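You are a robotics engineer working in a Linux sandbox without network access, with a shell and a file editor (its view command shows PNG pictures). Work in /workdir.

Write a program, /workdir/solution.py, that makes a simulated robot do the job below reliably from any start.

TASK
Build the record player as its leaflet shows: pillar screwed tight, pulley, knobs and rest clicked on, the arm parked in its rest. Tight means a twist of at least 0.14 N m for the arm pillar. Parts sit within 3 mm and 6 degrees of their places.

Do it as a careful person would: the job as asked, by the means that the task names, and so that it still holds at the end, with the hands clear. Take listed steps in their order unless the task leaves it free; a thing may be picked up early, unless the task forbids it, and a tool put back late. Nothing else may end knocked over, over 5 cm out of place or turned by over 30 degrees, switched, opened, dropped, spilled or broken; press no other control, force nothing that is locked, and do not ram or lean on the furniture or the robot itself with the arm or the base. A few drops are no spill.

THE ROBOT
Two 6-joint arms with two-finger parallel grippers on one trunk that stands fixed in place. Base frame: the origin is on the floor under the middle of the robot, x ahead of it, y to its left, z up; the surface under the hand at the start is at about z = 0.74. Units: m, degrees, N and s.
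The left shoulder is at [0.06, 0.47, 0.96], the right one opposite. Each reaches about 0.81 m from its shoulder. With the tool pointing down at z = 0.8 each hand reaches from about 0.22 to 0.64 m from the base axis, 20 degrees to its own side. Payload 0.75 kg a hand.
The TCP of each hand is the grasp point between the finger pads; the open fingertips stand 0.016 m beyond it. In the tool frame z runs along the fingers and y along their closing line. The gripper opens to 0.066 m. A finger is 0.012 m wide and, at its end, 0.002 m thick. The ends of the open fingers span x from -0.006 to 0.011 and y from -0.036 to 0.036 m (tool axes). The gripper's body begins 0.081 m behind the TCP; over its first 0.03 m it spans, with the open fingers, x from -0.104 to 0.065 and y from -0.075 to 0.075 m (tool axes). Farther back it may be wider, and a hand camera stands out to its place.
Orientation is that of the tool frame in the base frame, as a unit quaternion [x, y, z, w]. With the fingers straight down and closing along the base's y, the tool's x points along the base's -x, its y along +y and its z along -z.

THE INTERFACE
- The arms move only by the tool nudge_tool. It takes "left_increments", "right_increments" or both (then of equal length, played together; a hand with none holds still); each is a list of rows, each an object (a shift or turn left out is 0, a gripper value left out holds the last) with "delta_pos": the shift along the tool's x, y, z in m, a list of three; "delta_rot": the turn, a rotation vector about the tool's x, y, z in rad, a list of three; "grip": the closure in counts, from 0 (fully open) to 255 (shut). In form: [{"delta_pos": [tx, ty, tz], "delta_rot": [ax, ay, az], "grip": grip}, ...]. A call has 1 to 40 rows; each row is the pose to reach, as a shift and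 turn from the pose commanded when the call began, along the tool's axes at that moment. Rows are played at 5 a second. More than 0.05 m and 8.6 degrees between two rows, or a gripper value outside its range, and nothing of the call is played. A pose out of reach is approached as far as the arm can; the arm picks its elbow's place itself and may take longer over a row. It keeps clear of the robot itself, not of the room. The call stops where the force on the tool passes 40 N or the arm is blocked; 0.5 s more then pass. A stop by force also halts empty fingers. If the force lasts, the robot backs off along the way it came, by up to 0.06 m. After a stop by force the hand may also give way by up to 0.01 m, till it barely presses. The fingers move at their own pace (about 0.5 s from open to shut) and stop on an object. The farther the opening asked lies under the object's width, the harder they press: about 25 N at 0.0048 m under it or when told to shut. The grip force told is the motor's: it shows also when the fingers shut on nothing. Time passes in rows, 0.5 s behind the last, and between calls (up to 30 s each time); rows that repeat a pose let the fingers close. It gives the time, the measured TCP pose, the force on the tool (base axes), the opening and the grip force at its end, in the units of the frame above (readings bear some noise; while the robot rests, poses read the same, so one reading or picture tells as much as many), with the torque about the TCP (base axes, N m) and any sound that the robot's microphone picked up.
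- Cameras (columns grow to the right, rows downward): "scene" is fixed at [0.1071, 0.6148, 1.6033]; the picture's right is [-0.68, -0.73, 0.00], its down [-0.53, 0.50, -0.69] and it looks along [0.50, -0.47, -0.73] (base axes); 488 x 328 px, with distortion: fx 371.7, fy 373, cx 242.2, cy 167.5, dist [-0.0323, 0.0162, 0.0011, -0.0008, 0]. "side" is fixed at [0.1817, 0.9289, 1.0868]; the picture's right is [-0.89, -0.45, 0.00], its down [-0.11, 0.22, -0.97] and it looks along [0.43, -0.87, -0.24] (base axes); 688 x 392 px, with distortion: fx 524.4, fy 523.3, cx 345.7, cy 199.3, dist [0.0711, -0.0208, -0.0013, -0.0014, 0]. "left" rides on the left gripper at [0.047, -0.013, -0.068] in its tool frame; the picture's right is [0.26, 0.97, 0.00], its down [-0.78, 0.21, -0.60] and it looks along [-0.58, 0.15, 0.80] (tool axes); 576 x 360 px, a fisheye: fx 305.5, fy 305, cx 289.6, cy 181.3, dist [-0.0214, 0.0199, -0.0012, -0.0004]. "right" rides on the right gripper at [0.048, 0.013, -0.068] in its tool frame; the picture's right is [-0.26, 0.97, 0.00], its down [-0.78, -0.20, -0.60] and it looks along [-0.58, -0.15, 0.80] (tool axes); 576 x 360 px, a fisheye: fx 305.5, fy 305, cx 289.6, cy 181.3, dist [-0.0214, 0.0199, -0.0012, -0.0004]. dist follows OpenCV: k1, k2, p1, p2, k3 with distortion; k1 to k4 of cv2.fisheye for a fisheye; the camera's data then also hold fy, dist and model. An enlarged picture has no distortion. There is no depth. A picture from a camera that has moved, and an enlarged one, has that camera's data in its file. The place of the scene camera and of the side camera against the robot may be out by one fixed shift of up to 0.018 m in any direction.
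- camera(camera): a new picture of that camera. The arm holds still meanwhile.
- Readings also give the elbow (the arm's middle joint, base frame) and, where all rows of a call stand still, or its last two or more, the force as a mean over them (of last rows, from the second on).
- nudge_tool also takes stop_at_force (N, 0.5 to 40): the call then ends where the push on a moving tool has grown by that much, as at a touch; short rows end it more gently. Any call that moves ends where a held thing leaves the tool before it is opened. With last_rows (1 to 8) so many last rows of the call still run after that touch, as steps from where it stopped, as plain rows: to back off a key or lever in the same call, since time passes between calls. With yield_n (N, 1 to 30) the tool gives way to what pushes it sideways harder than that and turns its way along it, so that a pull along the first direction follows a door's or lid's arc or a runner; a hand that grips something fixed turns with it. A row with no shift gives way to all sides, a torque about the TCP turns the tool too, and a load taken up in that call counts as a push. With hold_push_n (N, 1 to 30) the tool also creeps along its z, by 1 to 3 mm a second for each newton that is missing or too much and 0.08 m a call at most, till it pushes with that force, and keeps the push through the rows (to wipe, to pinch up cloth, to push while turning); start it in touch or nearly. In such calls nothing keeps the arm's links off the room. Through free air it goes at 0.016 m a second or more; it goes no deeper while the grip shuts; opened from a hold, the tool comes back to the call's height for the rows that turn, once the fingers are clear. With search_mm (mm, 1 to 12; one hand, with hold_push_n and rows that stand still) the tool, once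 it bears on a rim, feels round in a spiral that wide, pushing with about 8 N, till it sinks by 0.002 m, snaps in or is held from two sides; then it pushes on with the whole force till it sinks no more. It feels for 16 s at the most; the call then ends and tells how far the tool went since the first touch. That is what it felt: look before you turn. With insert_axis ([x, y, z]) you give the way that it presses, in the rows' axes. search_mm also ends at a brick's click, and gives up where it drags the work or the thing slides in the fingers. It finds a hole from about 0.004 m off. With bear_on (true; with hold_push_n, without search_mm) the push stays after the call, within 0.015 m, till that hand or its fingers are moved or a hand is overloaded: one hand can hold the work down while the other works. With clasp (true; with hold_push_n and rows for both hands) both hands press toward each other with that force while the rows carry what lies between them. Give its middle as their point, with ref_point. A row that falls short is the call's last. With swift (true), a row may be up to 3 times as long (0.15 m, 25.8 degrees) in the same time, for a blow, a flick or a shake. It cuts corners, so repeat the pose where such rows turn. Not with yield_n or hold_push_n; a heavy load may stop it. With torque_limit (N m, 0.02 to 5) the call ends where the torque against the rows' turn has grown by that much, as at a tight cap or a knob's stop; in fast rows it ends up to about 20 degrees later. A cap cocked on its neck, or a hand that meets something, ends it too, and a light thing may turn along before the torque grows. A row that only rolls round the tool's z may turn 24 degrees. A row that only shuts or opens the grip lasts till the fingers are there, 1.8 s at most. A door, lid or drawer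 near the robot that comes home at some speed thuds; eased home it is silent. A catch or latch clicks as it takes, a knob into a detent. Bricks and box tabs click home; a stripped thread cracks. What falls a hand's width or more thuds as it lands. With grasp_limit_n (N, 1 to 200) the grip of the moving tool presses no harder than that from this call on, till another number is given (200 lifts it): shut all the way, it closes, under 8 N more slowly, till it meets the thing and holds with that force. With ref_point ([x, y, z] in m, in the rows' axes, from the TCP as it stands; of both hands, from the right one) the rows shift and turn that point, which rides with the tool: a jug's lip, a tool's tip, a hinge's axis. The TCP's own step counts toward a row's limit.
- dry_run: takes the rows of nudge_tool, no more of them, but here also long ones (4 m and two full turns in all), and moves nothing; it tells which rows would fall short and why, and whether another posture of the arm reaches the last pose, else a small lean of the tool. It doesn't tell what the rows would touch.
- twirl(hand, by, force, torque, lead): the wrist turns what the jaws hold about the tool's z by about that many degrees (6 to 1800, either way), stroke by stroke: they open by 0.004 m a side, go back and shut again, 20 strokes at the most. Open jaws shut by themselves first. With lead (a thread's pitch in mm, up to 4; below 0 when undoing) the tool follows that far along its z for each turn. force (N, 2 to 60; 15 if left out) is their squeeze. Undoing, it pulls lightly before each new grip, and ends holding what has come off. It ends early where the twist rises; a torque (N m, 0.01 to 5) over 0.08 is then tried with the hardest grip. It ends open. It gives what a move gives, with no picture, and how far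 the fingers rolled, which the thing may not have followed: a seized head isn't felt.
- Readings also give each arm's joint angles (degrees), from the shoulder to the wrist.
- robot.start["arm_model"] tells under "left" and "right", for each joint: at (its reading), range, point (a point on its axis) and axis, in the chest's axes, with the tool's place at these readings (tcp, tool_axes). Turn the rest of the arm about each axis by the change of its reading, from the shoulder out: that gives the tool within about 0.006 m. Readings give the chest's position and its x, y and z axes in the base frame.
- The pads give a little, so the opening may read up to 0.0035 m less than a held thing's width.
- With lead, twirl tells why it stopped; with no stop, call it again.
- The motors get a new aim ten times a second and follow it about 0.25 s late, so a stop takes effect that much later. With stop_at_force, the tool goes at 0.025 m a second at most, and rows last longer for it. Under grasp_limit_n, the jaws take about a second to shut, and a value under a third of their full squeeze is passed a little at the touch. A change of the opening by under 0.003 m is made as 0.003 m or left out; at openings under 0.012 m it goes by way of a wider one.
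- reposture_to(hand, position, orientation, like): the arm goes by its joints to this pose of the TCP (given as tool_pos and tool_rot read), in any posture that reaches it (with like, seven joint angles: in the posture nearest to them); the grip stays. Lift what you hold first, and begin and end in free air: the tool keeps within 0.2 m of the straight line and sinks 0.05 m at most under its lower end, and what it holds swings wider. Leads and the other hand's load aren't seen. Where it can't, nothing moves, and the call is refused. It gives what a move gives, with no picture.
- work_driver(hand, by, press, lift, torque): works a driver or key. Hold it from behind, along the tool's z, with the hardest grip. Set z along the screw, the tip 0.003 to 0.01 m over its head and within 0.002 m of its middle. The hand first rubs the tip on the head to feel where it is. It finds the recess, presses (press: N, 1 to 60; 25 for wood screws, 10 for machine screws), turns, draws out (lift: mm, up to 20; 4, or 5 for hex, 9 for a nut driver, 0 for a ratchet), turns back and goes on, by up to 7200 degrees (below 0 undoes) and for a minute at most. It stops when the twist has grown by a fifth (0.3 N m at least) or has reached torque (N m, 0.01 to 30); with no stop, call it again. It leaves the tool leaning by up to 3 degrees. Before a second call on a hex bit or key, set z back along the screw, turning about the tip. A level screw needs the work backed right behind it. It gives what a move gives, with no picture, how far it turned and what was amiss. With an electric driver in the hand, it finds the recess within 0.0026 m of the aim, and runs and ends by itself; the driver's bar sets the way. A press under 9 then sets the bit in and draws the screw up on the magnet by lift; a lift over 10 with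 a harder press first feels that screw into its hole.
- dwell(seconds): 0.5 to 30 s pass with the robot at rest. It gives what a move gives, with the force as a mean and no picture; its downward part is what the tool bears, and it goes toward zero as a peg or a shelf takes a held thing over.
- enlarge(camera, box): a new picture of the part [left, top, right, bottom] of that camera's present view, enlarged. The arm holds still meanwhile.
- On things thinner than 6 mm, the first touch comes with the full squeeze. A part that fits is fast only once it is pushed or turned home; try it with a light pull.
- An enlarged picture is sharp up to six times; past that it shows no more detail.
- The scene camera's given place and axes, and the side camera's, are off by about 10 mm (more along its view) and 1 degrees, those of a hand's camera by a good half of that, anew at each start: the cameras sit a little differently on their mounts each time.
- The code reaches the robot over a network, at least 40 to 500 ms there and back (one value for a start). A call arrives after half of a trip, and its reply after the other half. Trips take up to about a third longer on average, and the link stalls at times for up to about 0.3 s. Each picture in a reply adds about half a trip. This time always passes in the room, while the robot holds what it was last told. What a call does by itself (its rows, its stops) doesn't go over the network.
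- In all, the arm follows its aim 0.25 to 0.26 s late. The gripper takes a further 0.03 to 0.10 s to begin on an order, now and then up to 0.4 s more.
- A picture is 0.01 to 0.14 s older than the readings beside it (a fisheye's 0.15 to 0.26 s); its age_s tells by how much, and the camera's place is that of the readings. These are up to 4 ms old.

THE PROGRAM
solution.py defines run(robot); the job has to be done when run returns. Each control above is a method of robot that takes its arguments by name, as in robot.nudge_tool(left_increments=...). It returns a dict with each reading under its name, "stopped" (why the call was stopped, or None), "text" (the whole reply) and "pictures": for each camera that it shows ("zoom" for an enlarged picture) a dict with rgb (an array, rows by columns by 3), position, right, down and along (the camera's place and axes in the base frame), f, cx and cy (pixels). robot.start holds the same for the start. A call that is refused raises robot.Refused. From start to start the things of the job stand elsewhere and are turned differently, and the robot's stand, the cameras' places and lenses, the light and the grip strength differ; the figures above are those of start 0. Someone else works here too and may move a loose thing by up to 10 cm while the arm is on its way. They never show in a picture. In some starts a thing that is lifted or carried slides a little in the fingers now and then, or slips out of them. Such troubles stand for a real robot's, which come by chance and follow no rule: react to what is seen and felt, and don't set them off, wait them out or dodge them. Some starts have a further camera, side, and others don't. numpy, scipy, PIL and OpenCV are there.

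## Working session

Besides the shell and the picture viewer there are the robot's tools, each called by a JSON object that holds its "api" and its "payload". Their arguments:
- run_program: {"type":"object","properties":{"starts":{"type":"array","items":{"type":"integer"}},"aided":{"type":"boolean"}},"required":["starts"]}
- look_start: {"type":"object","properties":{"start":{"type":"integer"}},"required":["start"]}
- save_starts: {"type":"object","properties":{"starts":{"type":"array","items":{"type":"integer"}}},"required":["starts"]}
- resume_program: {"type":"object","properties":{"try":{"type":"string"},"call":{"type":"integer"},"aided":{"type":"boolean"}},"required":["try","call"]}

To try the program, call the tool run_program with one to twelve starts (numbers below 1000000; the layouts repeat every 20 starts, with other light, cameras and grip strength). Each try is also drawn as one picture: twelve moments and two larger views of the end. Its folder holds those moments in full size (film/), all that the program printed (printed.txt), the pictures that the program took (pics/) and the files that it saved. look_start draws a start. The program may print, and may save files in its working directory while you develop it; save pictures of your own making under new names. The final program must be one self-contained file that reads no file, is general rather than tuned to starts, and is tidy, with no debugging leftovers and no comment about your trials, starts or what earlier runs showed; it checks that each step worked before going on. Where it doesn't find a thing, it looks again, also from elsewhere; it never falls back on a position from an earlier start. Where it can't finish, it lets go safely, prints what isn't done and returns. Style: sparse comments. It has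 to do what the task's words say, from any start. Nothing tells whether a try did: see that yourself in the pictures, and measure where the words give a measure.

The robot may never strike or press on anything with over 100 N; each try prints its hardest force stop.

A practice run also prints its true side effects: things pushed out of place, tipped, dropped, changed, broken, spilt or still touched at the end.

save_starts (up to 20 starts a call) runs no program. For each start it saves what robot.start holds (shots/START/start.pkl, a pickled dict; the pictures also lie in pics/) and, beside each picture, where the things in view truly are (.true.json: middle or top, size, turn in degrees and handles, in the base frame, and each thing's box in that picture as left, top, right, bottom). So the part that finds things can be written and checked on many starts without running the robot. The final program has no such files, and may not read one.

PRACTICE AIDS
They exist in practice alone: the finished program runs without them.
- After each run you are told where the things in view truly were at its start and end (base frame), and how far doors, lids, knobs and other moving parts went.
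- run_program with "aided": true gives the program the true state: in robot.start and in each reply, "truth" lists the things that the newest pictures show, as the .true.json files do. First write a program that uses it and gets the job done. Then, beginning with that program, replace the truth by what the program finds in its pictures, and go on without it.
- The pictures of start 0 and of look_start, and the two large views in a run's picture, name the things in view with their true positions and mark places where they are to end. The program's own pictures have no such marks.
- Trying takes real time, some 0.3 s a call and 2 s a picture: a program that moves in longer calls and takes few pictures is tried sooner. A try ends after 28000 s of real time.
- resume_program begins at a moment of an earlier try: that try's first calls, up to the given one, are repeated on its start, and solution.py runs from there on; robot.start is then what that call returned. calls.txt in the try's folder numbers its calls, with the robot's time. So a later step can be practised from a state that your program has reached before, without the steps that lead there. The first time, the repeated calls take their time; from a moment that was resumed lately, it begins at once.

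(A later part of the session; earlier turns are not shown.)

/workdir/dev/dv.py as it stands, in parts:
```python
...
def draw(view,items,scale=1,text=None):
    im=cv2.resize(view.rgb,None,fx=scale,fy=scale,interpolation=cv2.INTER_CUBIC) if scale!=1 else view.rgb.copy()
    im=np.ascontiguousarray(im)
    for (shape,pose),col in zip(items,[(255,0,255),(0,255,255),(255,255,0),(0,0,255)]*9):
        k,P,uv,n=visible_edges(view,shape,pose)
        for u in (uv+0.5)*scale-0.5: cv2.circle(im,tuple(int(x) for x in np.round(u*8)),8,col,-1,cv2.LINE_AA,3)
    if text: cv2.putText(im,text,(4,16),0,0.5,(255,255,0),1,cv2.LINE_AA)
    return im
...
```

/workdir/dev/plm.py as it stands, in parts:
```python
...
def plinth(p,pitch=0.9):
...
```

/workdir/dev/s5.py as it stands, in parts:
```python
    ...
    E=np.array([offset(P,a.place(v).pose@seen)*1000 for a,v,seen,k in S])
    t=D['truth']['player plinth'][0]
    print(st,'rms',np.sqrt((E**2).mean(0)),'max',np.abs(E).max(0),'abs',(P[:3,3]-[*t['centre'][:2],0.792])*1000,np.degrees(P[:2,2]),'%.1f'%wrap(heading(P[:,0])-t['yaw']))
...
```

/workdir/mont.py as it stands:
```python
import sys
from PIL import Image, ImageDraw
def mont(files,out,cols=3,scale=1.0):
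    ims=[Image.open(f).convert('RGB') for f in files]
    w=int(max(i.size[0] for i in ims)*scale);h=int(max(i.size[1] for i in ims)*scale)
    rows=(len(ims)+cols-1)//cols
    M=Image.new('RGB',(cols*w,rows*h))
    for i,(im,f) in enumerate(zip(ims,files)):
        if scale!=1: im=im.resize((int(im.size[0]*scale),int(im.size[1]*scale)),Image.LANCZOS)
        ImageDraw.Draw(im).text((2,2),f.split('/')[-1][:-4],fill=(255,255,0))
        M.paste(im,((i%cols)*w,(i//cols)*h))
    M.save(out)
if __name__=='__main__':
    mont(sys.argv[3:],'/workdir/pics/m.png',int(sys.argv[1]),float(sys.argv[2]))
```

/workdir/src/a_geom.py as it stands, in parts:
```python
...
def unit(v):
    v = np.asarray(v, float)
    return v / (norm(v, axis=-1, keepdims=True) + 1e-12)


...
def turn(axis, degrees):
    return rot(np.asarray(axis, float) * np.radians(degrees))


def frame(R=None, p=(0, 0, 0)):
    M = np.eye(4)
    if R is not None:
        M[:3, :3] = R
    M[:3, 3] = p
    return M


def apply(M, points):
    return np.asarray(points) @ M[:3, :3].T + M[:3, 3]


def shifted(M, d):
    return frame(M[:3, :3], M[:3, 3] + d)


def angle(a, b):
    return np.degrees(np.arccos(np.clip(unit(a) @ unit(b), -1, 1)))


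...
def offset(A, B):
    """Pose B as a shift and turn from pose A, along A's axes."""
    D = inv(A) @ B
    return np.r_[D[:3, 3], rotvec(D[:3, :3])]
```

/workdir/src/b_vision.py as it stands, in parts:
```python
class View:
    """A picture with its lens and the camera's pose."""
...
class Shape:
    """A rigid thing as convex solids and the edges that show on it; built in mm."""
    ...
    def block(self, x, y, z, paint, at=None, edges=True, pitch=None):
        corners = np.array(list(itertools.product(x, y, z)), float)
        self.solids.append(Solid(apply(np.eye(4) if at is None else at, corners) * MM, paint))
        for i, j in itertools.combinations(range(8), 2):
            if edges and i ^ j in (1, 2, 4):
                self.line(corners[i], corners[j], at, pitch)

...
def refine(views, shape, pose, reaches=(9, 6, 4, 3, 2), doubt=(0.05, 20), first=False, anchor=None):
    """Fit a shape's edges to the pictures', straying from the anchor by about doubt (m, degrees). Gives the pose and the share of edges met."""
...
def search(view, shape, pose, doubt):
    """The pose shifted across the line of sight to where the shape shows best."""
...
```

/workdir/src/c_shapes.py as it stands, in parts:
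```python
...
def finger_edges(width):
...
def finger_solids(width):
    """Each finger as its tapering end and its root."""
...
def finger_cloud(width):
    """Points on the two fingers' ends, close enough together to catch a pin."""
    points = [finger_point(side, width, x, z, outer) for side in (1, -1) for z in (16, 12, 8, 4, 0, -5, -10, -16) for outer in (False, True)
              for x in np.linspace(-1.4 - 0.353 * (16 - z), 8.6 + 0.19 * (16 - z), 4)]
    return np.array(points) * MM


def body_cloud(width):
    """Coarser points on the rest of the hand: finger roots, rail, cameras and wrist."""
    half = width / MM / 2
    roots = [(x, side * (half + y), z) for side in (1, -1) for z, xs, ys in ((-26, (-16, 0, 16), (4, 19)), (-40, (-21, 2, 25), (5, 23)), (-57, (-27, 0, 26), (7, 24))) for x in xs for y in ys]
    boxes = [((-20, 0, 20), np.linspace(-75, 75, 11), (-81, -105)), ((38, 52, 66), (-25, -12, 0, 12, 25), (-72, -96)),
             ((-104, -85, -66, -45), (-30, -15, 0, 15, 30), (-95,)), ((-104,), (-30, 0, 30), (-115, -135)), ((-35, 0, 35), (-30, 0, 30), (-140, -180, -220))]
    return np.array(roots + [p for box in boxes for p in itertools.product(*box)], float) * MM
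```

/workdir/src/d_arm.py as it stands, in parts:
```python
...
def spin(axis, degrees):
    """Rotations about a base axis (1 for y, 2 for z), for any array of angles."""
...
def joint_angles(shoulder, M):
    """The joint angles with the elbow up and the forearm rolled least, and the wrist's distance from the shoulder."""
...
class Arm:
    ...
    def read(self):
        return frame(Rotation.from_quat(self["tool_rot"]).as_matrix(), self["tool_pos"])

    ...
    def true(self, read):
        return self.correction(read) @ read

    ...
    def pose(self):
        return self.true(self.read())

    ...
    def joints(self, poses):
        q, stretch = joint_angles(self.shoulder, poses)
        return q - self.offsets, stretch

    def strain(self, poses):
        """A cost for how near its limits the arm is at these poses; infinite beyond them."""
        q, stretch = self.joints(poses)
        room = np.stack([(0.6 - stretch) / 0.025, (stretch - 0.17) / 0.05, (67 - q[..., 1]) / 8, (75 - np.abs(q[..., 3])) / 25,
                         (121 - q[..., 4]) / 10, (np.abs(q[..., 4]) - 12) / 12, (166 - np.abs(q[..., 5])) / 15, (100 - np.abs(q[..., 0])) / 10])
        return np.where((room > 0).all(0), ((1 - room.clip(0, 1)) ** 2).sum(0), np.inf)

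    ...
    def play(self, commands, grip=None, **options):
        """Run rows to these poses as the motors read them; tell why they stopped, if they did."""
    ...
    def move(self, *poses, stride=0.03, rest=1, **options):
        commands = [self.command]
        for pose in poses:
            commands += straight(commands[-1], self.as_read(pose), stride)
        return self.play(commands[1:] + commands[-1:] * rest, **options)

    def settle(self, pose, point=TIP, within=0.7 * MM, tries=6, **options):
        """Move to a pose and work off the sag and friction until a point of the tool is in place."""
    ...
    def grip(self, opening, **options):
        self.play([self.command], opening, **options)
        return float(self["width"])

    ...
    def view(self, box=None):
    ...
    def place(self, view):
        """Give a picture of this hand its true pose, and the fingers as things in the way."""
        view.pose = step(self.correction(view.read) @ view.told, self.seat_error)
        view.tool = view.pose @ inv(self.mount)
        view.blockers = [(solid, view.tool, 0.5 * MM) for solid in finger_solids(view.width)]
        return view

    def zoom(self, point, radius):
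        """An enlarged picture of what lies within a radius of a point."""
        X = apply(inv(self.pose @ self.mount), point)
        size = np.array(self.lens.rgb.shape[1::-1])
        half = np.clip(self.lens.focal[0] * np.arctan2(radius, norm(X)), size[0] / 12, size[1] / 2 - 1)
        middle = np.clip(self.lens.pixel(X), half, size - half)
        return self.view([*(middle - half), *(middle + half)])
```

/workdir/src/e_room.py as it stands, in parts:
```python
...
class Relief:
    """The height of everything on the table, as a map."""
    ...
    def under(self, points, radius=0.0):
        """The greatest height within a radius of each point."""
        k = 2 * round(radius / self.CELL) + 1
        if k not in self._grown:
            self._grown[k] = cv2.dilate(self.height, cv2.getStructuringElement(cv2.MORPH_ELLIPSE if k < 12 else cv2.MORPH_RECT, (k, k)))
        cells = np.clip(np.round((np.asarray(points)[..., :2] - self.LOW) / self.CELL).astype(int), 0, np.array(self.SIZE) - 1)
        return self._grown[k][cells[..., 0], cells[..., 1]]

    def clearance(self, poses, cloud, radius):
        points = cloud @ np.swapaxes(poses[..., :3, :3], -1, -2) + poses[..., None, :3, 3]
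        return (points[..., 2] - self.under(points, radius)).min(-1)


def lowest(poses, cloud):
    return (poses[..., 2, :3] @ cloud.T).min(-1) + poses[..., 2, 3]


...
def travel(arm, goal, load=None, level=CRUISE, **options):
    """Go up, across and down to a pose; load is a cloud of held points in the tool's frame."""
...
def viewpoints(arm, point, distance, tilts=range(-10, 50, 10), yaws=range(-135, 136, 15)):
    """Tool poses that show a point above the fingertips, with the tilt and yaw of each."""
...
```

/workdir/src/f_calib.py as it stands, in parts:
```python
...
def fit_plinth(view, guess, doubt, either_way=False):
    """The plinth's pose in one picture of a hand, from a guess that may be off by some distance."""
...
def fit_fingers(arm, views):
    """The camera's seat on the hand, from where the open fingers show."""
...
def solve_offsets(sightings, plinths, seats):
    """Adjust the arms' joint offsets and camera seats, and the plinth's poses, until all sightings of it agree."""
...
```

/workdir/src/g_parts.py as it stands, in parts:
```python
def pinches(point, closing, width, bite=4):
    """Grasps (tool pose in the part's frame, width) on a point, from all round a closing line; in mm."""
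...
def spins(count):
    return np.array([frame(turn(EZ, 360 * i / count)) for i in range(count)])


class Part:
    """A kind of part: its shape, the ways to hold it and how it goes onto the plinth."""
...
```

```bash
cd /workdir; cat > dev/lab.py <<'EOF'
exec(open('/workdir/dev/dv.py').read())
import io,traceback
G=globals()
def truth(robot,r=None):
    o={}
    for t in (r or robot.start).get('truth',[]): o.setdefault(t['name'],[]).append(t)
    return o
def pack(v):
    d={k:x for k,x in v.__dict__.items() if k not in('_tones','blockers','rgb')}; d['jpg']=cv2.imencode('.png',v.rgb)[1]; return d
def unpack(d):
    v=View.__new__(View); v.__dict__.update(d); v.rgb=cv2.imdecode(d['jpg'],1); v._tones={}
    v.blockers=[(s,v.tool,0.5*MM) for s in finger_solids(v.width)] if 'tool' in d else []; return v
def layout(i):
    seen={}
    for f in glob.glob(f'/workdir/shots/{i%20}/pics/*.true.json'):
        for t in json.load(open(f))['things']: seen[(t['name'],tuple(t['centre']))]=t
    return list(seen.values())
def start_no():
    try: return int(os.getcwd().split('start')[-1].split('_')[0])
    except Exception: return None
LOG=[None]
def L(*a):
    if LOG[0] is None: LOG[0]=open('log.txt','a')
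    print(*a,file=LOG[0],flush=True)
class Spy:
    def __init__(s,robot,n=0): s.robot,s.n,s.start,s.Refused,s.truth,s.t=robot,n,robot.start,robot.Refused,{},0
    def __getattr__(s,name):
        def f(**kw):
            try: r=getattr(s.robot,name)(**kw)
            except s.Refused as e: L('   REFUSED',name,e); raise
            s.n+=1; s.t=r.get('t',s.t); s.last=r
            s.truth.update(truth(None,r))
            opt={k:(len(v) if 'increments' in k else v) for k,v in kw.items()}
            open('texts.txt','a').write(f'--- {s.n} {name} {opt}\n{r.get("text")}\n')
            return r
        return f
def registry(robot):
    R={k:v for k,v in G.items() if isinstance(v,(type,Part,Shape)) and (not isinstance(v,type) or v.__module__==Part.__module__)}
    R.update({k+'.shape':v.shape for k,v in G.items() if isinstance(v,Part)}); R['robot']=robot; return R
def save(job,path):
    ids={id(v):k for k,v in registry(job.robot).items()}
    class P(pickle.Pickler):
        def persistent_id(s,o): return ids.get(id(o))
    View.__getstate__=lambda v:{**v.__dict__,'_tones':{}}
    P(open(path,'wb'),2).dump(job)
def load(path,robot=None):
    R=registry(robot)
    class U(pickle.Unpickler):
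        def persistent_load(s,k): return R[k]
    return U(open(path,'rb')).load()
def checkpoint(job,tag):
    save(job,f'ck_{job.robot.n}.pkl'); L(f'== CK {tag} call {job.robot.n} t {job.robot.t:.0f} cpu {time.process_time():.0f}')
PICS=[]
def show(view,items,text=''):
    k=len(glob.glob('v_*.jpg')); im=draw(view,items,1,f'{k} {text}'); cv2.imwrite('v_%03d.jpg'%k,im[:,:,::-1],[1,88]); return k
def mm(x): return np.round(np.asarray(x)*1000,1)
def dpose(A,B):
    x=offset(A,B); return f'{mm(x[:3])} {np.round(np.degrees(x[3:]),1)}'
EOF
cat > dev/exp.py <<'EOF'
exec(open('/workdir/dev/lab.py').read())
np.set_printoptions(precision=3)
NAMES={'motor pulley':PULLEY,'idler wheel':IDLER,'control knob':KNOB,'turntable platter':PLATTER,'arm pillar':PILLAR,'arm rest':REST,'tone arm':TONE_ARM,'balance weight':WEIGHT,'pickup head':HEAD}
BODY=body_cloud(0.04); OPEN=np.vstack([finger_cloud(0.066),body_cloud(0.066)])
def park_pose(arm): return frame(turn(EZ,-20*arm.sign)@DOWN,(0.33,0.42*arm.sign,1.0))
class Thing:
    def __init__(s,part,pose): s.part,s.pose,s.seat=part,pose,None
    @property
    def middle(s): return apply(s.pose,s.part.middle)
class Job:
    def __init__(s,robot):
        s.robot=robot; R=dict(robot.start); s.arms={k:Arm(robot,k,R) for k in('left','right')}; s.things=[]; s.active=None
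        for t in layout(start_no()):
            if t['name']=='player plinth': s.plinth=frame(turn(EZ,t['yaw']),(*t['centre'][:2],PLATE))
            if t['name']=='green work board': s.board=frame(turn(EZ,t['yaw']),(*t['centre'][:2],BOARD))
            if t['name'] in NAMES:
                p=NAMES[t['name']]; R=turn(EZ,t['yaw'])@turn(EX,t['tilt']); s.things.append(Thing(p,frame(R,t['centre']-R@p.middle)))
        s.slab=Shape(); s.slab.block((-430,430),(-165,165),(-10,0),'green')
    def calibrate(s):
        for a in s.arms.values(): travel(a,park_pose(a),grip=FULL_OPENING)
        plinths=[s.plinth]; S=[]; seats={}
        for a in s.arms.values():
            V=[]
            for k,(wy,wt,d) in enumerate([(0,20,0.33),(-60,30,0.27),(-120,10,0.3),(60,30,0.27),(120,10,0.3),(0,0,0.26)]):
                P,tilt,yaw=viewpoints(a,plinths[0][:3,3],d)
                cost=a.strain(P)*3+((yaw-wy)/30)**2+((tilt-wt)/20)**2+np.where(lowest(P,OPEN)>0.85,0,np.inf)
                if not np.isfinite(cost.min()): continue
                travel(a,P[cost.argmin()]); v=a.view(WIDE); V.append(v)
                if k==0: a.seat_error,met=fit_fingers(a,V); seats[a]=a.seat_error; a.place(v)
                M,met=fit_plinth(v,plinths[0],0.06 if k<2 else 0.03); L(a.side,k,'met %.2f'%met)
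                if met>0.58:
                    if not S: plinths=[M]
                    S.append((a,v,inv(v.pose)@M,0)); plinths=solve_offsets(S,plinths,seats)
            seats[a],met=fit_fingers(a,V); L('fingers',mm(seats[a]),met)
            plinths=solve_offsets(S,plinths,seats); travel(a,park_pose(a))
        d=plinths[0]@inv(s.plinth); s.plinth=plinths[0]; s.board=shifted(s.board,(0,0,s.plinth[2,3]-PLATE))
        L('plinth',dpose(np.eye(4),s.plinth))
    def use(s,a):
        if s.active not in(None,a): travel(s.active,park_pose(s.active))
        s.active=a
    def relief(s,without=None): return Relief([(s.slab,s.board),(PLINTH,s.plinth)]+[(t.part.shape,t.pose) for t in s.things if t is not without])
    def standpoints(s,a,point,distance,without,count=2):
        relief=s.relief(without); P,tilt,yaw=viewpoints(a,point,distance); eye=(P@a.mount)[:,:3,3]; ray=unit(eye-point)
        line=point+ray[:,None]*np.arange(0.012,0.12,0.004)[:,None]
        cost=a.strain(P)+(ray[:,2]-0.85)**2*20+(yaw/150)**2+np.where(relief.clearance(P,OPEN,0.02)>0.025,0,np.inf)+3*((line[...,2]-relief.under(line,0.004)).min(1)<0)
        pair=cost[:,None]+cost+np.maximum(0,ray@ray.T-0.72)*12+((yaw[:,None]-yaw)/200)**2
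        i,j=np.unravel_index(pair.argmin(),pair.shape); return [P[i],P[j]]
    def locate(s,a,t,alts=None):
        s.use(a); V=[]; p=t.part
        for P in s.standpoints(a,t.middle,0.13+1.5*p.radius,t):
            travel(a,P,grip=FULL_OPENING); v=a.zoom(t.middle,p.radius+0.022); V.append(v)
        best=(None,-1)
        for M in alts or [t.pose]:
            fits=[search(v,p.shape,M,0.02) for v in V]; c=[apply(f,p.middle) for f in fits]
            rays=[unit(x-v.pose[:3,3]) for x,v in zip(c,V)]; Q=[np.eye(3)-np.outer(r,r) for r in rays]
            x=np.linalg.solve(sum(Q),sum(q@y for q,y in zip(Q,c)))
            r=refine(V,p.shape,frame(M[:3,:3],x-M[:3,:3]@p.middle),(14,10,8,6,4,3),(0.01,8))
            if r[1]>best[1]: best=r
        L('locate',p.name,'met %.2f'%best[1],dpose(t.pose,best[0]),[show(v,[(p.shape,best[0])],p.name) for v in V]); t.pose=best[0]; return best[1]
    def costs(s,a,part,pose,relief,gap=0.004,spins=None):
        P=(pose@(part.spins if spins is None else spins))[:,None]@part.grasps[None]; cost=a.strain(P)+2*(1+P[...,2,2])+np.where(P[...,2,2]<0.1,0,np.inf)
        for w in np.unique(part.widths):
            k=np.isfinite(cost)&(part.widths==w)
            fine=relief.clearance(P[k],finger_cloud(w+2*gap),0.002); coarse=relief.clearance(P[k],body_cloud(w+2*gap),0.009)
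            cost[k]+=np.where((fine>0.001)&(coarse>0.004),np.maximum(0,1-coarse/0.02)+np.maximum(0,1-fine/0.003),np.inf)
        return P,cost+0.1*(joint_angles(a.shoulder,P)[0][...,5]/90)**2
    def plan(s,a,t,goal):
        relief=s.relief(t); P,c=s.costs(a,t.part,t.pose,relief); Q,d=s.costs(a,t.part,goal,relief)
        g=(c.min(0)+d.min(0)).argmin(); i,j=c[:,g].argmin(),d[:,g].argmin()
        L('plan',t.part.name,a.side,'cost %.2f %.2f'%(c[i,g],d[j,g]),'tilt %.0f %.0f'%(angle(P[i,g,:3,2],-EZ),angle(Q[j,g,:3,2],-EZ)),a.joints(P[i,g])[0].round(),a.joints(Q[j,g])[0].round())
        assert np.isfinite(c[i,g]+d[j,g])
        t.pose=t.pose@t.part.spins[i]; return g,t.part.spins[j]
    def pick(s,a,t,g):
        s.use(a); p=t.part; Gp,w=p.grasps[g],p.widths[g]; back=frame(None,(0,0,-0.028))
        travel(a,t.pose@Gp@back,grip=min(0.066,w+0.03)); a.settle(t.pose@Gp@back,within=0.002)
        v=a.zoom(t.middle,p.radius+0.008); M,met=refine([v],p.shape,search(v,p.shape,t.pose,0.005),(14,10,8,6,4),(0.0015,2),anchor=t.pose)
        L('pregrasp met %.2f'%met,dpose(t.pose,M),show(v,[(p.shape,M)],'pre')); t.pose=M
        a.grip(min(0.066,w+0.012)); st=a.settle(t.pose@Gp); L('at grasp',st,dpose(t.pose@Gp,a.pose))
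        wd=a.grip(0); a.grip(0); a.held=inv(a.pose)@t.pose; L('width',wd,a['width'],w,a['gripper_force'],dpose(t.pose@Gp,a.pose))
        a.move(shifted(a.aim,0.035*EZ),stride=0.01); s.weigh(a,t,w)
    def weigh(s,a,t,w):
        p=t.part; M0=a.pose@a.held; v=a.zoom(apply(M0,p.middle),p.radius+0.008); v.blockers=[(x,v.tool,0.0005) for x in finger_solids(w)]
        M0=v.tool@a.held; M,met=refine([v],p.shape,search(v,p.shape,M0,0.003),(14,10,8,6,4),(0.001,4),anchor=M0); a.held=inv(v.tool)@M; a.w=w
        L('held met %.2f'%met,dpose(M0,M),'mid',mm(apply(a.held,p.middle)),'w',a['width'],show(v,[(p.shape,M),(finger_edges(w),v.tool)],'held')); return met
    def built(s):
        sh=Shape().add(PLINTH,np.eye(4))
        for t in s.things:
            if t.seat is not None: sh.add(t.part.shape,t.seat)
        return sh
    def sight(s,a,t=None,point=None,radius=0.06):
        v=a.view(WIDE) if point is None else a.zoom(point,radius)
        if t: v.blockers=[(x,v.tool,0.0005) for x in finger_solids(a.w)]+[(x,v.tool@a.held,0.0005) for x in t.part.shape.solids]
        return v
    def hover(s,a,t,seat,spin):
        p=t.part; s.use(a)
        def tool(h): return s.plinth@shifted(seat,-p.way*h)@spin@inv(a.held)
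        load=apply(a.held,p.cloud); travel(a,tool(p.depth+0.006),load); a.settle(tool(p.depth+0.006),within=0.0015)
        s.weigh(a,t,a.w); V=[s.sight(a,t),s.sight(a,t,apply(s.plinth,seat[:3,3]),0.04)]; sh=s.built()
        M,met=refine(V,sh,s.plinth,(8,6,4,3,2),(0.002,0.6)); L('plinth met %.2f'%met,mm(apply(M,seat[:3,3])-apply(s.plinth,seat[:3,3])),dpose(s.plinth,M),[show(v,[(sh,M),(p.shape,v.tool@a.held)],'hover') for v in V]); s.plinth=M
        a.settle(tool(p.depth+0.002),a.held[:3,3],0.0005); s.where(a,seat,'hover')
    def where(s,a,seat,tag):
        M=inv(s.plinth)@a.pose@a.held; L(tag,'rel',mm(M[:3,3]-seat[:3,3]),'tilt %.1f'%angle(M[:3,2],seat[:3,2]),'F',a['force'],'T',a['torque'],'w',a['width'],'call',s.robot.n)
    def said(s): L('   ',' | '.join(l for l in s.robot.last['text'].split('\n') if not any(l.startswith(k) for k in('left_','right_','chest','t:','truth'))and l.strip())[:600])
    def press(s,a,t,seat,force,search=None,rows=5,**kw):
        axis=a.aim[:3,:3].T@s.plinth[:3,:3]@t.part.way
        o=dict(hold_push_n=force,insert_axis=axis.tolist(),**kw)
        if search: o['search_mm']=search
        t0=s.robot.t; a.play([a.command]*rows,**o); a.command=a.read(); s.said(); s.where(a,seat,'pressed %s %.1fs'%(force,s.robot.t-t0))
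    def release(s,a,t):
        t.pose=a.pose@a.held; a.grip(min(0.066,a.w+0.009)); s.said(); a.move(a.pose@frame(None,(0,0,-0.03)),stride=0.01)
    def check(s,a,t,seat):
        s.locate(a,t); V=[a.view(WIDE)]; s.plinth,met=refine(V,s.built(),s.plinth,(8,6,4,3,2),(0.002,0.6)); t.seat=inv(s.plinth)@t.pose
        L('SEAT',t.part.name,mm(t.seat[:3,3]),mm(t.seat[:3,3]-seat[:3,3]),'tilt %.1f'%angle(t.seat[:3,2],seat[:3,2]),s.robot.truth.get([k for k,v in NAMES.items() if v is t.part][0]))
    def find(s,part): return [t for t in s.things if t.part is part and t.seat is None][0]
EOF
cat > solution.py <<'EOF'
exec(open('/workdir/dev/exp.py').read())
def run(robot):
    robot=Spy(robot); j=Job(robot); j.calibrate(); checkpoint(j,'cal'); a=j.arms['left']
    if start_no()<20:
        for part,k in((PULLEY,0),(IDLER,0),(KNOB,0),(KNOB,1),(PLATTER,0)):
            t=j.find(part); seat=part.seats[k]; j.locate(a,t); g,spin=j.plan(a,t,j.plinth@seat); j.pick(a,t,g); j.hover(a,t,seat,spin); checkpoint(j,'hover')
            j.press(a,t,seat,10,4); j.press(a,t,seat,25); j.release(a,t); j.check(a,t,seat); checkpoint(j,'done')
    else:
        part=Part('plinth',PLINTH,pinches((*BEARING,9),EX,16.4),1,[np.eye(4)],0); t=Thing(part,j.plinth)
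        P=j.plinth@part.grasps; cost=a.strain(P)+2*(1+P[:,2,2])+np.where(P[:,2,2]<0,0,np.inf); g=cost.argmin(); L(cost[g],angle(P[g,:3,2],-EZ))
        travel(a,P[g]@frame(None,(0,0,-0.03)),grip=0.026); a.settle(P[g]); checkpoint(j,'grasp'); r=robot.dwell(seconds=1); L(r['left_mean force']); a.grip(0); a.grip(0); a.held=inv(a.pose)@j.plinth
        for i in range(6):
            a.move(shifted(a.aim,0.008*EZ),stride=0.004); r=robot.dwell(seconds=1); v=a.view(WIDE); L(i,dpose(P[g],a.pose),r['left_mean force'],a['torque'],a['width'],robot.truth.get('player plinth'),show(v,[(PLINTH,v.tool@a.held)]))
        checkpoint(j,'lifted')
        a.move(shifted(a.aim,(-0.03,-0.07,0)),stride=0.01); v=a.view(WIDE); L(robot.truth.get('player plinth'),show(v,[(PLINTH,v.tool@a.held)]))
        a.move(shifted(a.aim,-0.048*EZ),stride=0.006); a.grip(0.026); a.move(a.pose@frame(None,(0,0,-0.04)))
EOF
```

```text
(no output)
```

{"api": "run_program", "payload": {"starts": [16,36], "aided": true}}

```text
start 16: the program ran to its end; ended at 412 s after 256 calls; force stops 0; side effects: none; picture: runs/009_start16/film.png
truly, at the start (base frame, m): player plinth middle [0.489, 0.072, 0.779], turned -91.0 degrees; idler wheel middle [0.43, 0.446, 0.755], turned 119.0 degrees; turntable platter middle [0.579, 0.391, 0.77], turned 144.0 degrees; tone arm middle [0.475, -0.203, 0.766], turned 80.0 degrees; balance weight middle [0.55, -0.279, 0.762], turned -91.0 degrees; pickup head middle [0.469, -0.331, 0.759], turned 156.0 degrees; motor pulley middle [0.385, 0.267, 0.757], turned -129.0 degrees; arm pillar middle [0.605, -0.093, 0.766], turned 39.0 degrees; arm rest middle [0.555, -0.079, 0.757], turned -146.0 degrees; control knob middle [0.363, 0.164, 0.758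], turned 48.0 degrees; control knob middle [0.366, 0.336, 0.758], turned 13.0 degrees; green work board middle [0.524, 0.071, 0.754], turned -91.0 degrees; record player kit leaflet middle [0.803, 0.37, 0.873], turned -90.0 degrees
truly, at the end (base frame, m): player plinth middle [0.489, 0.072, 0.779], turned -90.0 degrees; idler wheel middle [0.553, 0.131, 0.8], turned 24.0 degrees; turntable platter middle [0.493, 0.112, 0.819], turned 102.0 degrees; tone arm middle [0.475, -0.203, 0.766], turned 80.0 degrees; balance weight middle [0.551, -0.279, 0.762], turned -91.0 degrees; pickup head middle [0.469, -0.331, 0.759], turned 156.0 degrees; motor pulley middle [0.509, 0.143, 0.802], turned -110.0 degrees; arm pillar middle [0.605, -0.093, 0.766], turned 39.0 degrees; arm rest middle [0.555, -0.079, 0.757], turned -146.0 degrees; control knob middle [0.412, 0.177, 0.803], turned 5.0 degrees; control knob middle [0.413, 0.042, 0.802], turned -23.0 degrees; green work board middle [0.525, 0.071, 0.754], turned -91.0 degrees; record player kit leaflet middle [0.803, 0.37, 0.873], turned -90.0 degrees

start 36: the program ran to its end; ended at 128 s after 62 calls; force stops 0; side effects: none; picture: runs/009_start36/film.png
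truly, at the start (base frame, m): player plinth middle [0.489, 0.072, 0.779], turned -91.0 degrees; idler wheel middle [0.43, 0.446, 0.755], turned 119.0 degrees; turntable platter middle [0.579, 0.391, 0.77], turned 144.0 degrees; tone arm middle [0.475, -0.203, 0.766], turned 80.0 degrees; balance weight middle [0.55, -0.279, 0.762], turned -91.0 degrees; pickup head middle [0.469, -0.331, 0.759], turned 156.0 degrees; motor pulley middle [0.385, 0.267, 0.757], turned -129.0 degrees; arm pillar middle [0.605, -0.093, 0.766], turned 39.0 degrees; arm rest middle [0.555, -0.079, 0.757], turned -146.0 degrees; control knob middle [0.363, 0.164, 0.758], turned 48.0 degrees; control knob middle [0.366, 0.336, 0.758], turned 13.0 degrees; green work board middle [0.524, 0.071, 0.754], turned -91.0 degrees
truly, at the end (base frame, m): player plinth middle [0.468, 0.009, 0.779], turned -84.0 degrees; idler wheel middle [0.43, 0.446, 0.755], turned 119.0 degrees; turntable platter middle [0.579, 0.391, 0.77], turned 144.0 degrees; tone arm middle [0.475, -0.203, 0.766], turned 80.0 degrees; balance weight middle [0.55, -0.279, 0.762], turned -91.0 degrees; pickup head middle [0.469, -0.331, 0.759], turned 156.0 degrees; motor pulley middle [0.385, 0.267, 0.757], turned -129.0 degrees; arm pillar middle [0.605, -0.093, 0.766], turned 39.0 degrees; arm rest middle [0.557, -0.114, 0.757], turned -176.0 degrees; control knob middle [0.363, 0.164, 0.758], turned 48.0 degrees; control knob middle [0.366, 0.336, 0.758], turned 13.0 degrees; green work board middle [0.524, 0.071, 0.754], turned -91.0 degrees
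```

```bash
cd /workdir; cut -c1-420 runs/009_start16/log.txt; cut -c1-330 runs/009_start36/log.txt | tail -12
```

```text
left 0 met 0.81
left 1 met 0.81
left 2 met 0.81
left 3 met 0.73
left 4 met 0.81
left 5 met 0.81
fingers [ -0.1   1.9  -2.2   3.9   6.2 -15.8] 0.8067552584142043
right 0 met 0.81
right 1 met 0.74
right 2 met 0.81
right 3 met 0.78
right 4 met 0.78
right 5 met 0.79
fingers [-2.3 -2.3  5.3  0.4  6.3  3.6] 0.7681981405284611
plinth [488.7  77.2 793.3] [ -0.2  -0.2 -90.1]
== CK cal call 28 t 73 cpu 9
locate pulley met 0.80 [-0.1 -6.5  0.3] [-0.   0.2 -0. ] [0, 1]
plan pulley left cost 0.00 0.00 tilt 0 0 [-33.  27. 113.   1.  38.   6.] [-37.  50.  57.   1.  70.  -6.]
pregrasp met 0.86 [ 0.3 -0.8  0.5] [ 0.2 -0.3  0. ] 2
at grasp None [ 2.1 -0.1  1.4] [ 0.1  0.5 -0.1]
width 0.0128 0.0128 0.013800000000000002 27.2 [1.2 0.  1.1] [ 0.   0.4 -0.1]
held met 0.87 [-0.2  1.8  0.5] [ 0.3  0.1 -0. ] mid [ 0.6  0.2 11.4] w 0.0128 3
held met 0.84 [ 0.   0.  -0.1] [-0.1 -0.1  0. ] mid [ 0.6  0.2 11.5] w 0.0128 4
plinth met 0.69 [-0.1  0.3 -0.4] [-0.3 -0.1 -0.3] [-0.1 -0.   0. ] [5, 6]
hover rel [-0.3  0.7 10.4] tilt 0.1 F [ 3.9 -3.   4.2] T [0.07 0.13 0.01] w 0.0128 call 63
== CK hover call 63 t 113 cpu 9
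    left joints allow a turn about the tool's z of: [180.0, -170.0] | the left tool went since the first touch: [0.0005, -0.0008, -0.006] | stopped in row 5 (left hand): it sank and bears again, or is held from two sides; the commanded pose is now the measured one
pressed 10 8.1s rel [0.8 1.5 4.5] tilt 1.2 F [-0.8  0.6  0.5] T [-0.06 -0.15 -0.02] w 0.0128 call 64
    left joints allow a turn about the tool's z of: [180.0, -170.0] | heard: snap
pressed 25 1.6s rel [ 2.4  4.9 -4.3] tilt 2.0 F [-6.9  6.3 16.1] T [0.42 0.26 0.04] w 0.0128 call 65
    left joints allow a turn about the tool's z of: [180.0, -170.0]
locate pulley met 0.74 [ 0.7 -6.1  5.4] [-2.   0.7  0. ] [7, 8]
SEAT pulley [-71.3  20.5   2.9] [-0.3 -0.3  0.9] tilt 0.5 [{'name': 'motor pulley', 'centre': [0.511, 0.142, 0.802], 'size': [0.014, 0.014, 0.014], 'yaw': -110.0, 'tilt': 0, 'foot_top_z': [0.795, 0.809]}]
== CK done call 72 t 134 cpu 10
locate idler wheel met 0.79 [9.3 3.8 1.3] [-0.6 -0.6  0. ] [9, 10]
plan idler wheel left cost 0.10 0.03 tilt 1 0 [ -4.  25. 117.   2.  35. -63.] [-35.  56.  45.   1.  76.  -4.]
pregrasp met 0.90 [0.  0.6 0.9] [ 0.6 -0.1  0. ] 11
at grasp None [1.1 0.9 0.9] [-0.2 -0.   0.1]
width 0.0348 0.0348 0.035500000000000004 26.9 [1.1 0.9 0.8] [-0.2 -0.   0.3]
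held met 0.91 [ 1.4 -0.2 -0.2] [-0.  -1.6  0. ] mid [ 2.4  0.2 13.4] w 0.0348 12
held met 0.89 [-0.  -0.1  0.1] [-0.5  0.1 -0. ] mid [ 2.3  0.2 13.3] w 0.0348 13
plinth met 0.57 [-0.7  0.7 -0.8] [-0.5 -0.4 -0.6] [ 0.4 -0.4  0.3] [14, 15]
hover rel [ 1.3  2.2 21.5] tilt 0.7 F [-2.   1.4  0.9] T [ 0.09  0.05 -0.01] w 0.0348 call 110
== CK hover call 110 t 180 cpu 10
    left joints allow a turn about the tool's z of: [170.0, -170.0] | the left tool went since the first touch: [0.0069, -0.0038, -0.0067] | stopped in row 5 (left hand): it sank and bears again, or is held from two sides; the commanded pose is now the measured one
pressed 10 12.1s rel [ 6.8 12.3 10. ] tilt 2.3 F [-3.3  1.7 -0.2] T [-0.07 -0.09 -0.02] w 0.0348 call 111
    left joints allow a turn about the tool's z of: [170.0, -170.0]
pressed 25 1.9s rel [10.7 18.3  6.2] tilt 4.2 F [-8.6  6.2 20.1] T [ 0.11  0.15 -0.02] w 0.0348 call 112
    left joints allow a turn about the tool's z of: [170.0, -170.0]
locate idler wheel met 0.34 [-0.7  1.2  0.1] [-0.7  1.5 -0. ] [16, 17]
SEAT idler wheel [-60.1  64.3   7.7] [10.9 17.7  5.7] tilt 5.7 [{'name': 'idler wheel', 'centre': [0.553, 0.132, 0.806], 'size': [0.036, 0.035, 0.011], 'yaw': 25.0, 'tilt': 26, 'foot_top_z': [0.79, 0.821]}]
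== CK done call 119 t 207 cpu 11
locate knob met 0.72 [0.2 4.8 2.5] [ 0.8 -0.3 -0. ] [18, 19]
plan knob left cost 0.03 0.00 tilt 1 0 [-46.  33. 100.   1.  45. -49.] [-41.  32.  93.   1.  53.   5.]
pregrasp met 0.86 [ 0.2 -0.2 -0.8] [-0.3  0.7 -0. ] 20
at grasp None [0.5 0.1 0. ] [-0.1  0.4  0. ]
width 0.0208 0.0208 0.022 27.1 [ 0.8 -0.4  0. ] [-0.   0.5  0.1]
held met 0.88 [-0.2  0.1 -0. ] [0.1 0.1 0. ] mid [ 2.8  0.2 12.7] w 0.0208 21
held met 0.89 [-0.  -0.  -0.1] [0.  0.1 0. ] mid [ 2.8  0.2 12.8] w 0.0208 22
plinth met 0.71 [ 0.3 -0.6  0.2] [ 0.8 -0.   0.6] [-0.2 -0.3 -0.1] [23, 24]
hover rel [ 1.   0.1 12. ] tilt 0.2 F [-0.1 -0.3  0.6] T [0.05 0.03 0.02] w 0.0208 call 153
== CK hover call 153 t 252 cpu 12
    left joints allow a turn about the tool's z of: [170.0, -180.0] | the left tool went since the first touch: [-0.0013, 0.0014, -0.0052] | stopped in row 5 (left hand): it sank and bears again, or is held from two sides; the commanded pose is now the measured one
pressed 10 17.1s rel [2.2 1.7 6.3] tilt 1.5 F [-0.6  0.3 -2.4] T [-0.09 -0.08  0.  ] w 0.0208 call 154
    left joints allow a turn about the tool's z of: [170.0, -180.0]
pressed 25 1.6s rel [ 4.4  4.1 -4.4] tilt 2.0 F [-5.8  5.3 16.9] T [0.01 0.33 0.01] w 0.0208 call 155
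    left joints allow a turn about the tool's z of: [170.0, -180.0]
locate knob met 0.79 [-0.7  6.9  7.9] [2.4 0.3 0. ] [25, 26]
SEAT knob [-105.1  -77.4    3.6] [-0.3 -1.6  3.6] tilt 0.5 [{'name': 'control knob', 'centre': [0.412, 0.177, 0.803], 'size': [0.022, 0.022, 0.017], 'yaw': 5.0, 'tilt': 0, 'foot_top_z': [0.794, 0.811]}, {'name': 'control knob', 'centre': [0.366, 0.336, 0.758], 'size': [0.022, 0.022, 0.017], 'yaw': 13.0, 'tilt': 0, 'foot_top_z': [0.75, 0.767]}]
== CK done call 162 t 281 cpu 12
locate knob met 0.71 [-5.2  5.5  2. ] [ 0.5  0.6 -0. ] [27, 28]
plan knob left cost 0.00 0.00 tilt 1 0 [-25.  21. 125.   1.  33.  -7.] [-52.  50.  58.   1.  70.  -6.]
pregrasp met 0.87 [-0.4  0.5 -0.9] [ 0.8 -0.2 -0. ] 29
at grasp None [0.3 0.4 0.4] [0.1 0.2 0.1]
width 0.0208 0.0208 0.022 27.5 [-0.  -0.   0.4] [0.  0.1 0. ]
held met 0.86 [-0.3  0.4 -0.1] [0.  0.4 0. ] mid [ 3.2  0.2 12.4] w 0.0208 30
held met 0.87 [-0.   0.2 -0.1] [0.4 0.1 0. ] mid [ 3.1  0.2 12.6] w 0.0208 31
plinth met 0.70 [-0.6  1.4  1.4] [-1.6 -0.6  0.9] [-0.1 -0.4  0.1] [32, 33]
hover rel [-0.2  1.1 15.3] tilt 0.4 F [-3.6  2.  -0.6] T [-0.02 -0.08  0.  ] w 0.0208 call 200
== CK hover call 200 t 326 cpu 13
    left joints allow a turn about the tool's z of: [180.0, -170.0] | the left tool went since the first touch: [-0.001, 0.0007, -0.0082] | stopped in row 5 (left hand): it sank and bears again, or is held from two sides; the commanded pose is now the measured one
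pressed 10 9.9s rel [1.8 1.9 0.4] tilt 1.1 F [-1.  -0.6  6.7] T [ 0.08  0.03 -0.01] w 0.0204 call 201
    left joints allow a turn about the tool's z of: [180.0, -170.0] | heard: snap
pressed 25 1.7s rel [ 4.1  4.  -4.5] tilt 2.0 F [-7.5 10.8 17.4] T [ 0.29  0.1  -0.03] w 0.02 call 202
    left joints allow a turn about the tool's z of: [180.0, -170.0]
locate knob met 0.83 [ 0.6 -3.8  5.4] [-2.5  0.1  0. ] [34, 35]
SEAT knob [ 31.  -75.3   0.6] [0.9 0.5 0.6] tilt 0.3 [{'name': 'control knob', 'centre': [0.412, 0.177, 0.803], 'size': [0.022, 0.022, 0.017], 'yaw': 5.0, 'tilt': 0, 'foot_top_z': [0.794, 0.811]}, {'name': 'control knob', 'centre': [0.412, 0.042, 0.802], 'size': [0.022, 0.022, 0.017], 'yaw': -23.0, 'tilt': 0, 'foot_top_z': [0.793, 0.81]}]
== CK done call 209 t 349 cpu 13
locate platter met 0.85 [ 9.3 -2.8  0.4] [-0.2 -0.1  0. ] [36, 37]
plan platter left cost 0.00 0.00 tilt 0 0 [-9. 45. 72.  1. 61. -2.] [-40.  50.  54.   1.  74.   5.]
pregrasp met 0.93 [ 0.2 -0.  -0.3] [-0.2 -0.2  0. ] 38
at grasp None [-0.2  0.4  1. ] [ 0.  -0.   0.4]
width 0.0372 0.0372 0.038200000000000005 26.9 [0.  0.1 1.5] [ 0.1 -0.2  0.3]
held met 0.90 [ 0.2 -1.2 -0. ] [-1.9  0.2  0. ] mid [ 3.1  0.2 20.5] w 0.0372 39
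held met 0.70 [-1.1  0.9 -3.3] [0.5 0.9 0. ] mid [ 3.8 -0.6 23.8] w 0.0368 40
plinth met 0.98 [0.1 0.1 0.1] [-0.1  0.   0.1] [ 0.   0.1 -0.1] [41, 42]
hover rel [ 1.   0.2 16.4] tilt 0.0 F [ 3.3 -1.5 -2.5] T [0.02 0.03 0.  ] w 0.0368 call 247
== CK hover call 247 t 392 cpu 14
    left joints allow a turn about the tool's z of: [170.0, -170.0] | the left tool went since the first touch: [-0.0026, -0.0005, -0.0068] | stopped in row 5 (left hand): it sank and bears again, or is held from two sides; the commanded pose is now the measured one
pressed 10 6.3s rel [ 0.6 -0.2  4.2] tilt 2.3 F [0.2 0.4 2.7] T [-0.11 -0.01  0.03] w 0.0368 call 248
    left joints allow a turn about the tool's z of: [170.0, -170.0]
pressed 25 1.6s rel [2.1 1.9 1.8] tilt 2.9 F [-8.1  7.  18.4] T [0.38 0.14 0.03] w 0.0368 call 249
    left joints allow a turn about the tool's z of: [170.0, -170.0]
locate platter met 0.84 [1.4 2.  1.1] [-0.9 -1.7 -0. ] [43, 44]
SEAT platter [-40.2   5.7   6.9] [-0.4  0.7  3.9] tilt 4.4 [{'name': 'turntable platter', 'centre': [0.493, 0.112, 0.819], 'size': [0.151, 0.151, 0.04], 'yaw': 102.0, 'tilt': 4, 'foot_top_z': [0.792, 0.845]}]
== CK done call 256 t 412 cpu 14
== CK cal call 28 t 79 cpu 9
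2.979298078864545e-05 0.3127376575853518
== CK grasp call 36 t 93 cpu 9
[-2.33, 2.11, 0.24]
0 [-0.6 -0.1  1.4] [ 0.1 -0.4 -0.1] [3.01, -2.94, -7.04] [-0.16 -0.16  0.03] 0.0167 [{'name': 'player plinth', 'centre': [0.489, 0.072, 0.779], 'size': [0.25, 0.19, 0.059], 'yaw': -91.0, 'tilt': 0, 'foot_top_z': [0.75, 0.809]}] 0
1 [-4.5 -2.  -0.2] [ 0.9 -1.4 -0.3] [-2.36, 1.03, -10.25] [-0.12 -0.11  0.04] 0.017 [{'name': 'player plinth', 'centre': [0.486, 0.074, 0.781], 'size': [0.25, 0.19, 0.059], 'yaw': -89.0, 'tilt': 1, 'foot_top_z': [0.75, 0.811]}] 1
2 [-6.6 -2.  -2.8] [ 1.4 -2.  -0.2] [-1.5, -0.2, -12.25] [ 0.   -0.07  0.06] 0.0167 [{'name': 'player plinth', 'centre': [0.484, 0.075, 0.783], 'size': [0.25, 0.19, 0.059], 'yaw': -88.0, 'tilt': 2, 'foot_top_z': [0.75, 0.816]}] 2
3 [-8.3 -3.  -5.1] [ 1.8 -2.5 -0.1] [-1.63, 0.25, -13.17] [0.15 0.   0.03] 0.017 [{'name': 'player plinth', 'centre': [0.483, 0.076, 0.784], 'size': [0.25, 0.19, 0.059], 'yaw': -88.0, 'tilt': 2, 'foot_top_z': [0.749, 0.819]}] 3
4 [-9.3 -4.7 -8.1] [ 2.3 -3.   0.1] [-0.19, -0.25, -14.16] [ 0.33 -0.01  0.04] 0.0167 [{'name': 'player plinth', 'centre': [0.483, 0.078, 0.786], 'size': [0.25, 0.19, 0.059], 'yaw': -87.0, 'tilt': 4, 'foot_top_z': [0.749, 0.824]}] 4
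5 [-10.   -5.5 -12.1] [ 2.7 -3.4  0.1] [0.18, -0.74, -14.72] [0.24 0.04 0.  ] 0.017 [{'name': 'player plinth', 'centre': [0.483, 0.08, 0.789], 'size': [0.25, 0.19, 0.059], 'yaw': -86.0, 'tilt': 5, 'foot_top_z': [0.749, 0.83]}] 5
== CK lifted call 57 t 119 cpu 9
[{'name': 'player plinth', 'centre': [0.463, 0.015, 0.803], 'size': [0.25, 0.19, 0.059], 'yaw': -84.0, 'tilt': 13, 'foot_top_z': [0.747, 0.859]}] 6
```

```bash
cd /workdir; cat > dev/s6.py <<'EOF'
exec(open('/workdir/dev/exp.py').read())
S={'L':np.array([0.06,0.47]),'R':np.array([0.06,-0.47])}
def d(p):
    l,r=[norm(np.array(p[:2])-s) for s in S.values()]; return '%2.0f/%2.0f'%(l*100,r*100)
print('     motor idler  k0    k1   bear  stud  peg  head  wght | pull  idl   knob  knob  plat  pill  rest  arm   wgt   head')
for i in range(20):
    T=layout(i); t=[t for t in T if t['name']=='player plinth'][0]; P=frame(turn(EZ,t['yaw']),t['centre'])
    F=[MOTOR,IDLER_PIN,*KNOB_SHAFTS,BEARING,STUD,PEG,(80,-67),(80,75)]
    print('%2d'%i,' '.join(d(apply(P,np.r_[f,0]*MM)) for f in F),'|',' '.join(d(t['centre']) for n in NAMES for t in T if t['name']==n))
EOF
python3 dev/s6.py; cd runs/009_start16; python3 ../../mont.py 5 0.66 v_002.jpg v_003.jpg v_005.jpg v_006.jpg v_007.jpg v_014.jpg v_015.jpg v_023.jpg v_024.jpg v_025.jpg v_034.jpg v_039.jpg v_040.jpg v_041.jpg v_043.jpg
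```

```text
     motor idler  k0    k1   bear  stud  peg  head  wght | pull  idl   knob  knob  plat  pill  rest  arm   wgt   head
 0 73/78 75/76 70/86 59/76 70/76 65/64 59/69 56/72 67/63 | 42/89 48/88 41/94 44/103 60/96 102/62 105/59 92/62 96/58 83/41
 1 77/63 79/61 73/72 63/62 73/61 70/49 64/55 60/59 72/48 | 45/89 39/87 44/76 54/98 58/88 97/50 85/68 96/69 104/55 90/39
 2 81/69 83/68 77/77 67/67 78/67 75/55 68/59 65/63 76/53 | 81/53 58/78 46/84 53/63 60/95 91/33 87/41 98/65 104/56 105/50
 3 66/71 68/73 57/68 67/57 67/68 79/64 74/58 71/54 80/66 | 57/99 52/75 54/64 39/92 62/90 94/59 89/57 92/42 101/54 89/71
 4 77/72 80/72 69/76 66/63 75/69 79/57 71/57 66/58 81/57 | 47/78 57/100 38/85 51/71 64/89 89/46 82/40 97/60 104/56 88/40
 5 60/64 58/66 68/57 73/69 63/66 65/79 71/76 75/74 63/80 | 47/100 48/80 42/98 50/95 64/97 87/47 92/52 92/46 99/60 86/64
 6 41/70 39/73 46/60 55/66 44/70 51/80 55/73 58/69 50/81 | 40/99 38/108 54/116 32/87 53/102 73/69 91/61 72/87 85/57 85/46
 7 74/72 76/71 68/79 60/68 71/70 70/57 63/61 59/63 72/56 | 49/63 34/93 40/83 41/72 56/87 89/46 82/38 94/59 97/52 104/59
 8 59/55 57/57 66/45 73/54 62/55 66/67 72/61 75/58 65/68 | 65/76 45/76 38/95 45/101 60/91 96/52 85/42 92/68 97/56 88/41
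 9 49/64 47/66 54/53 63/60 52/64 58/74 63/68 66/64 57/76 | 42/97 50/108 37/100 43/105 56/97 97/66 87/67 86/43 92/56 71/53
10 59/71 61/73 49/69 60/57 60/68 72/62 67/57 64/54 73/64 | 67/78 39/96 36/89 49/75 54/95 90/43 86/34 89/58 94/50 77/43
11 55/78 58/80 46/76 55/64 56/75 68/69 62/64 59/61 69/70 | 64/86 42/72 40/90 38/83 52/101 68/84 59/54 71/47 89/55 82/72
12 79/66 77/67 83/57 93/69 82/67 89/80 93/76 96/74 88/81 | 48/93 37/92 48/74 42/86 63/87 105/58 107/52 94/57 100/48 83/40
13 76/72 78/71 74/82 62/73 73/71 67/59 62/66 59/69 68/58 | 49/100 43/88 49/72 43/100 62/92 88/56 82/44 98/69 100/57 85/51
14 65/60 63/62 70/50 79/60 68/61 73/73 78/68 81/65 72/74 | 38/92 48/72 46/99 44/81 58/92 97/68 92/68 107/62 97/53 98/46
15 67/85 69/87 57/82 64/71 67/81 78/77 72/71 68/68 79/78 | 38/99 44/79 41/84 54/107 57/96 89/54 91/61 79/63 94/57 81/41
16 56/76 58/78 46/74 55/62 56/73 68/67 63/61 60/59 69/68 | 38/81 37/99 43/70 33/86 52/101 78/66 74/63 79/49 90/53 90/43
17 80/64 78/66 86/57 94/69 83/66 89/79 94/76 97/74 87/80 | 49/72 43/80 37/92 47/85 62/88 60/70 65/54 71/49 100/51 82/40
18 65/67 67/69 56/64 67/53 66/64 78/60 74/54 71/50 80/62 | 63/50 33/95 43/73 50/72 57/89 52/61 105/50 89/48 97/51 104/46
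19 73/60 75/58 68/68 60/59 70/58 68/46 62/52 58/55 70/45 | 44/71 53/100 40/96 40/84 57/89 75/36 84/51 105/62 97/52 82/47
```

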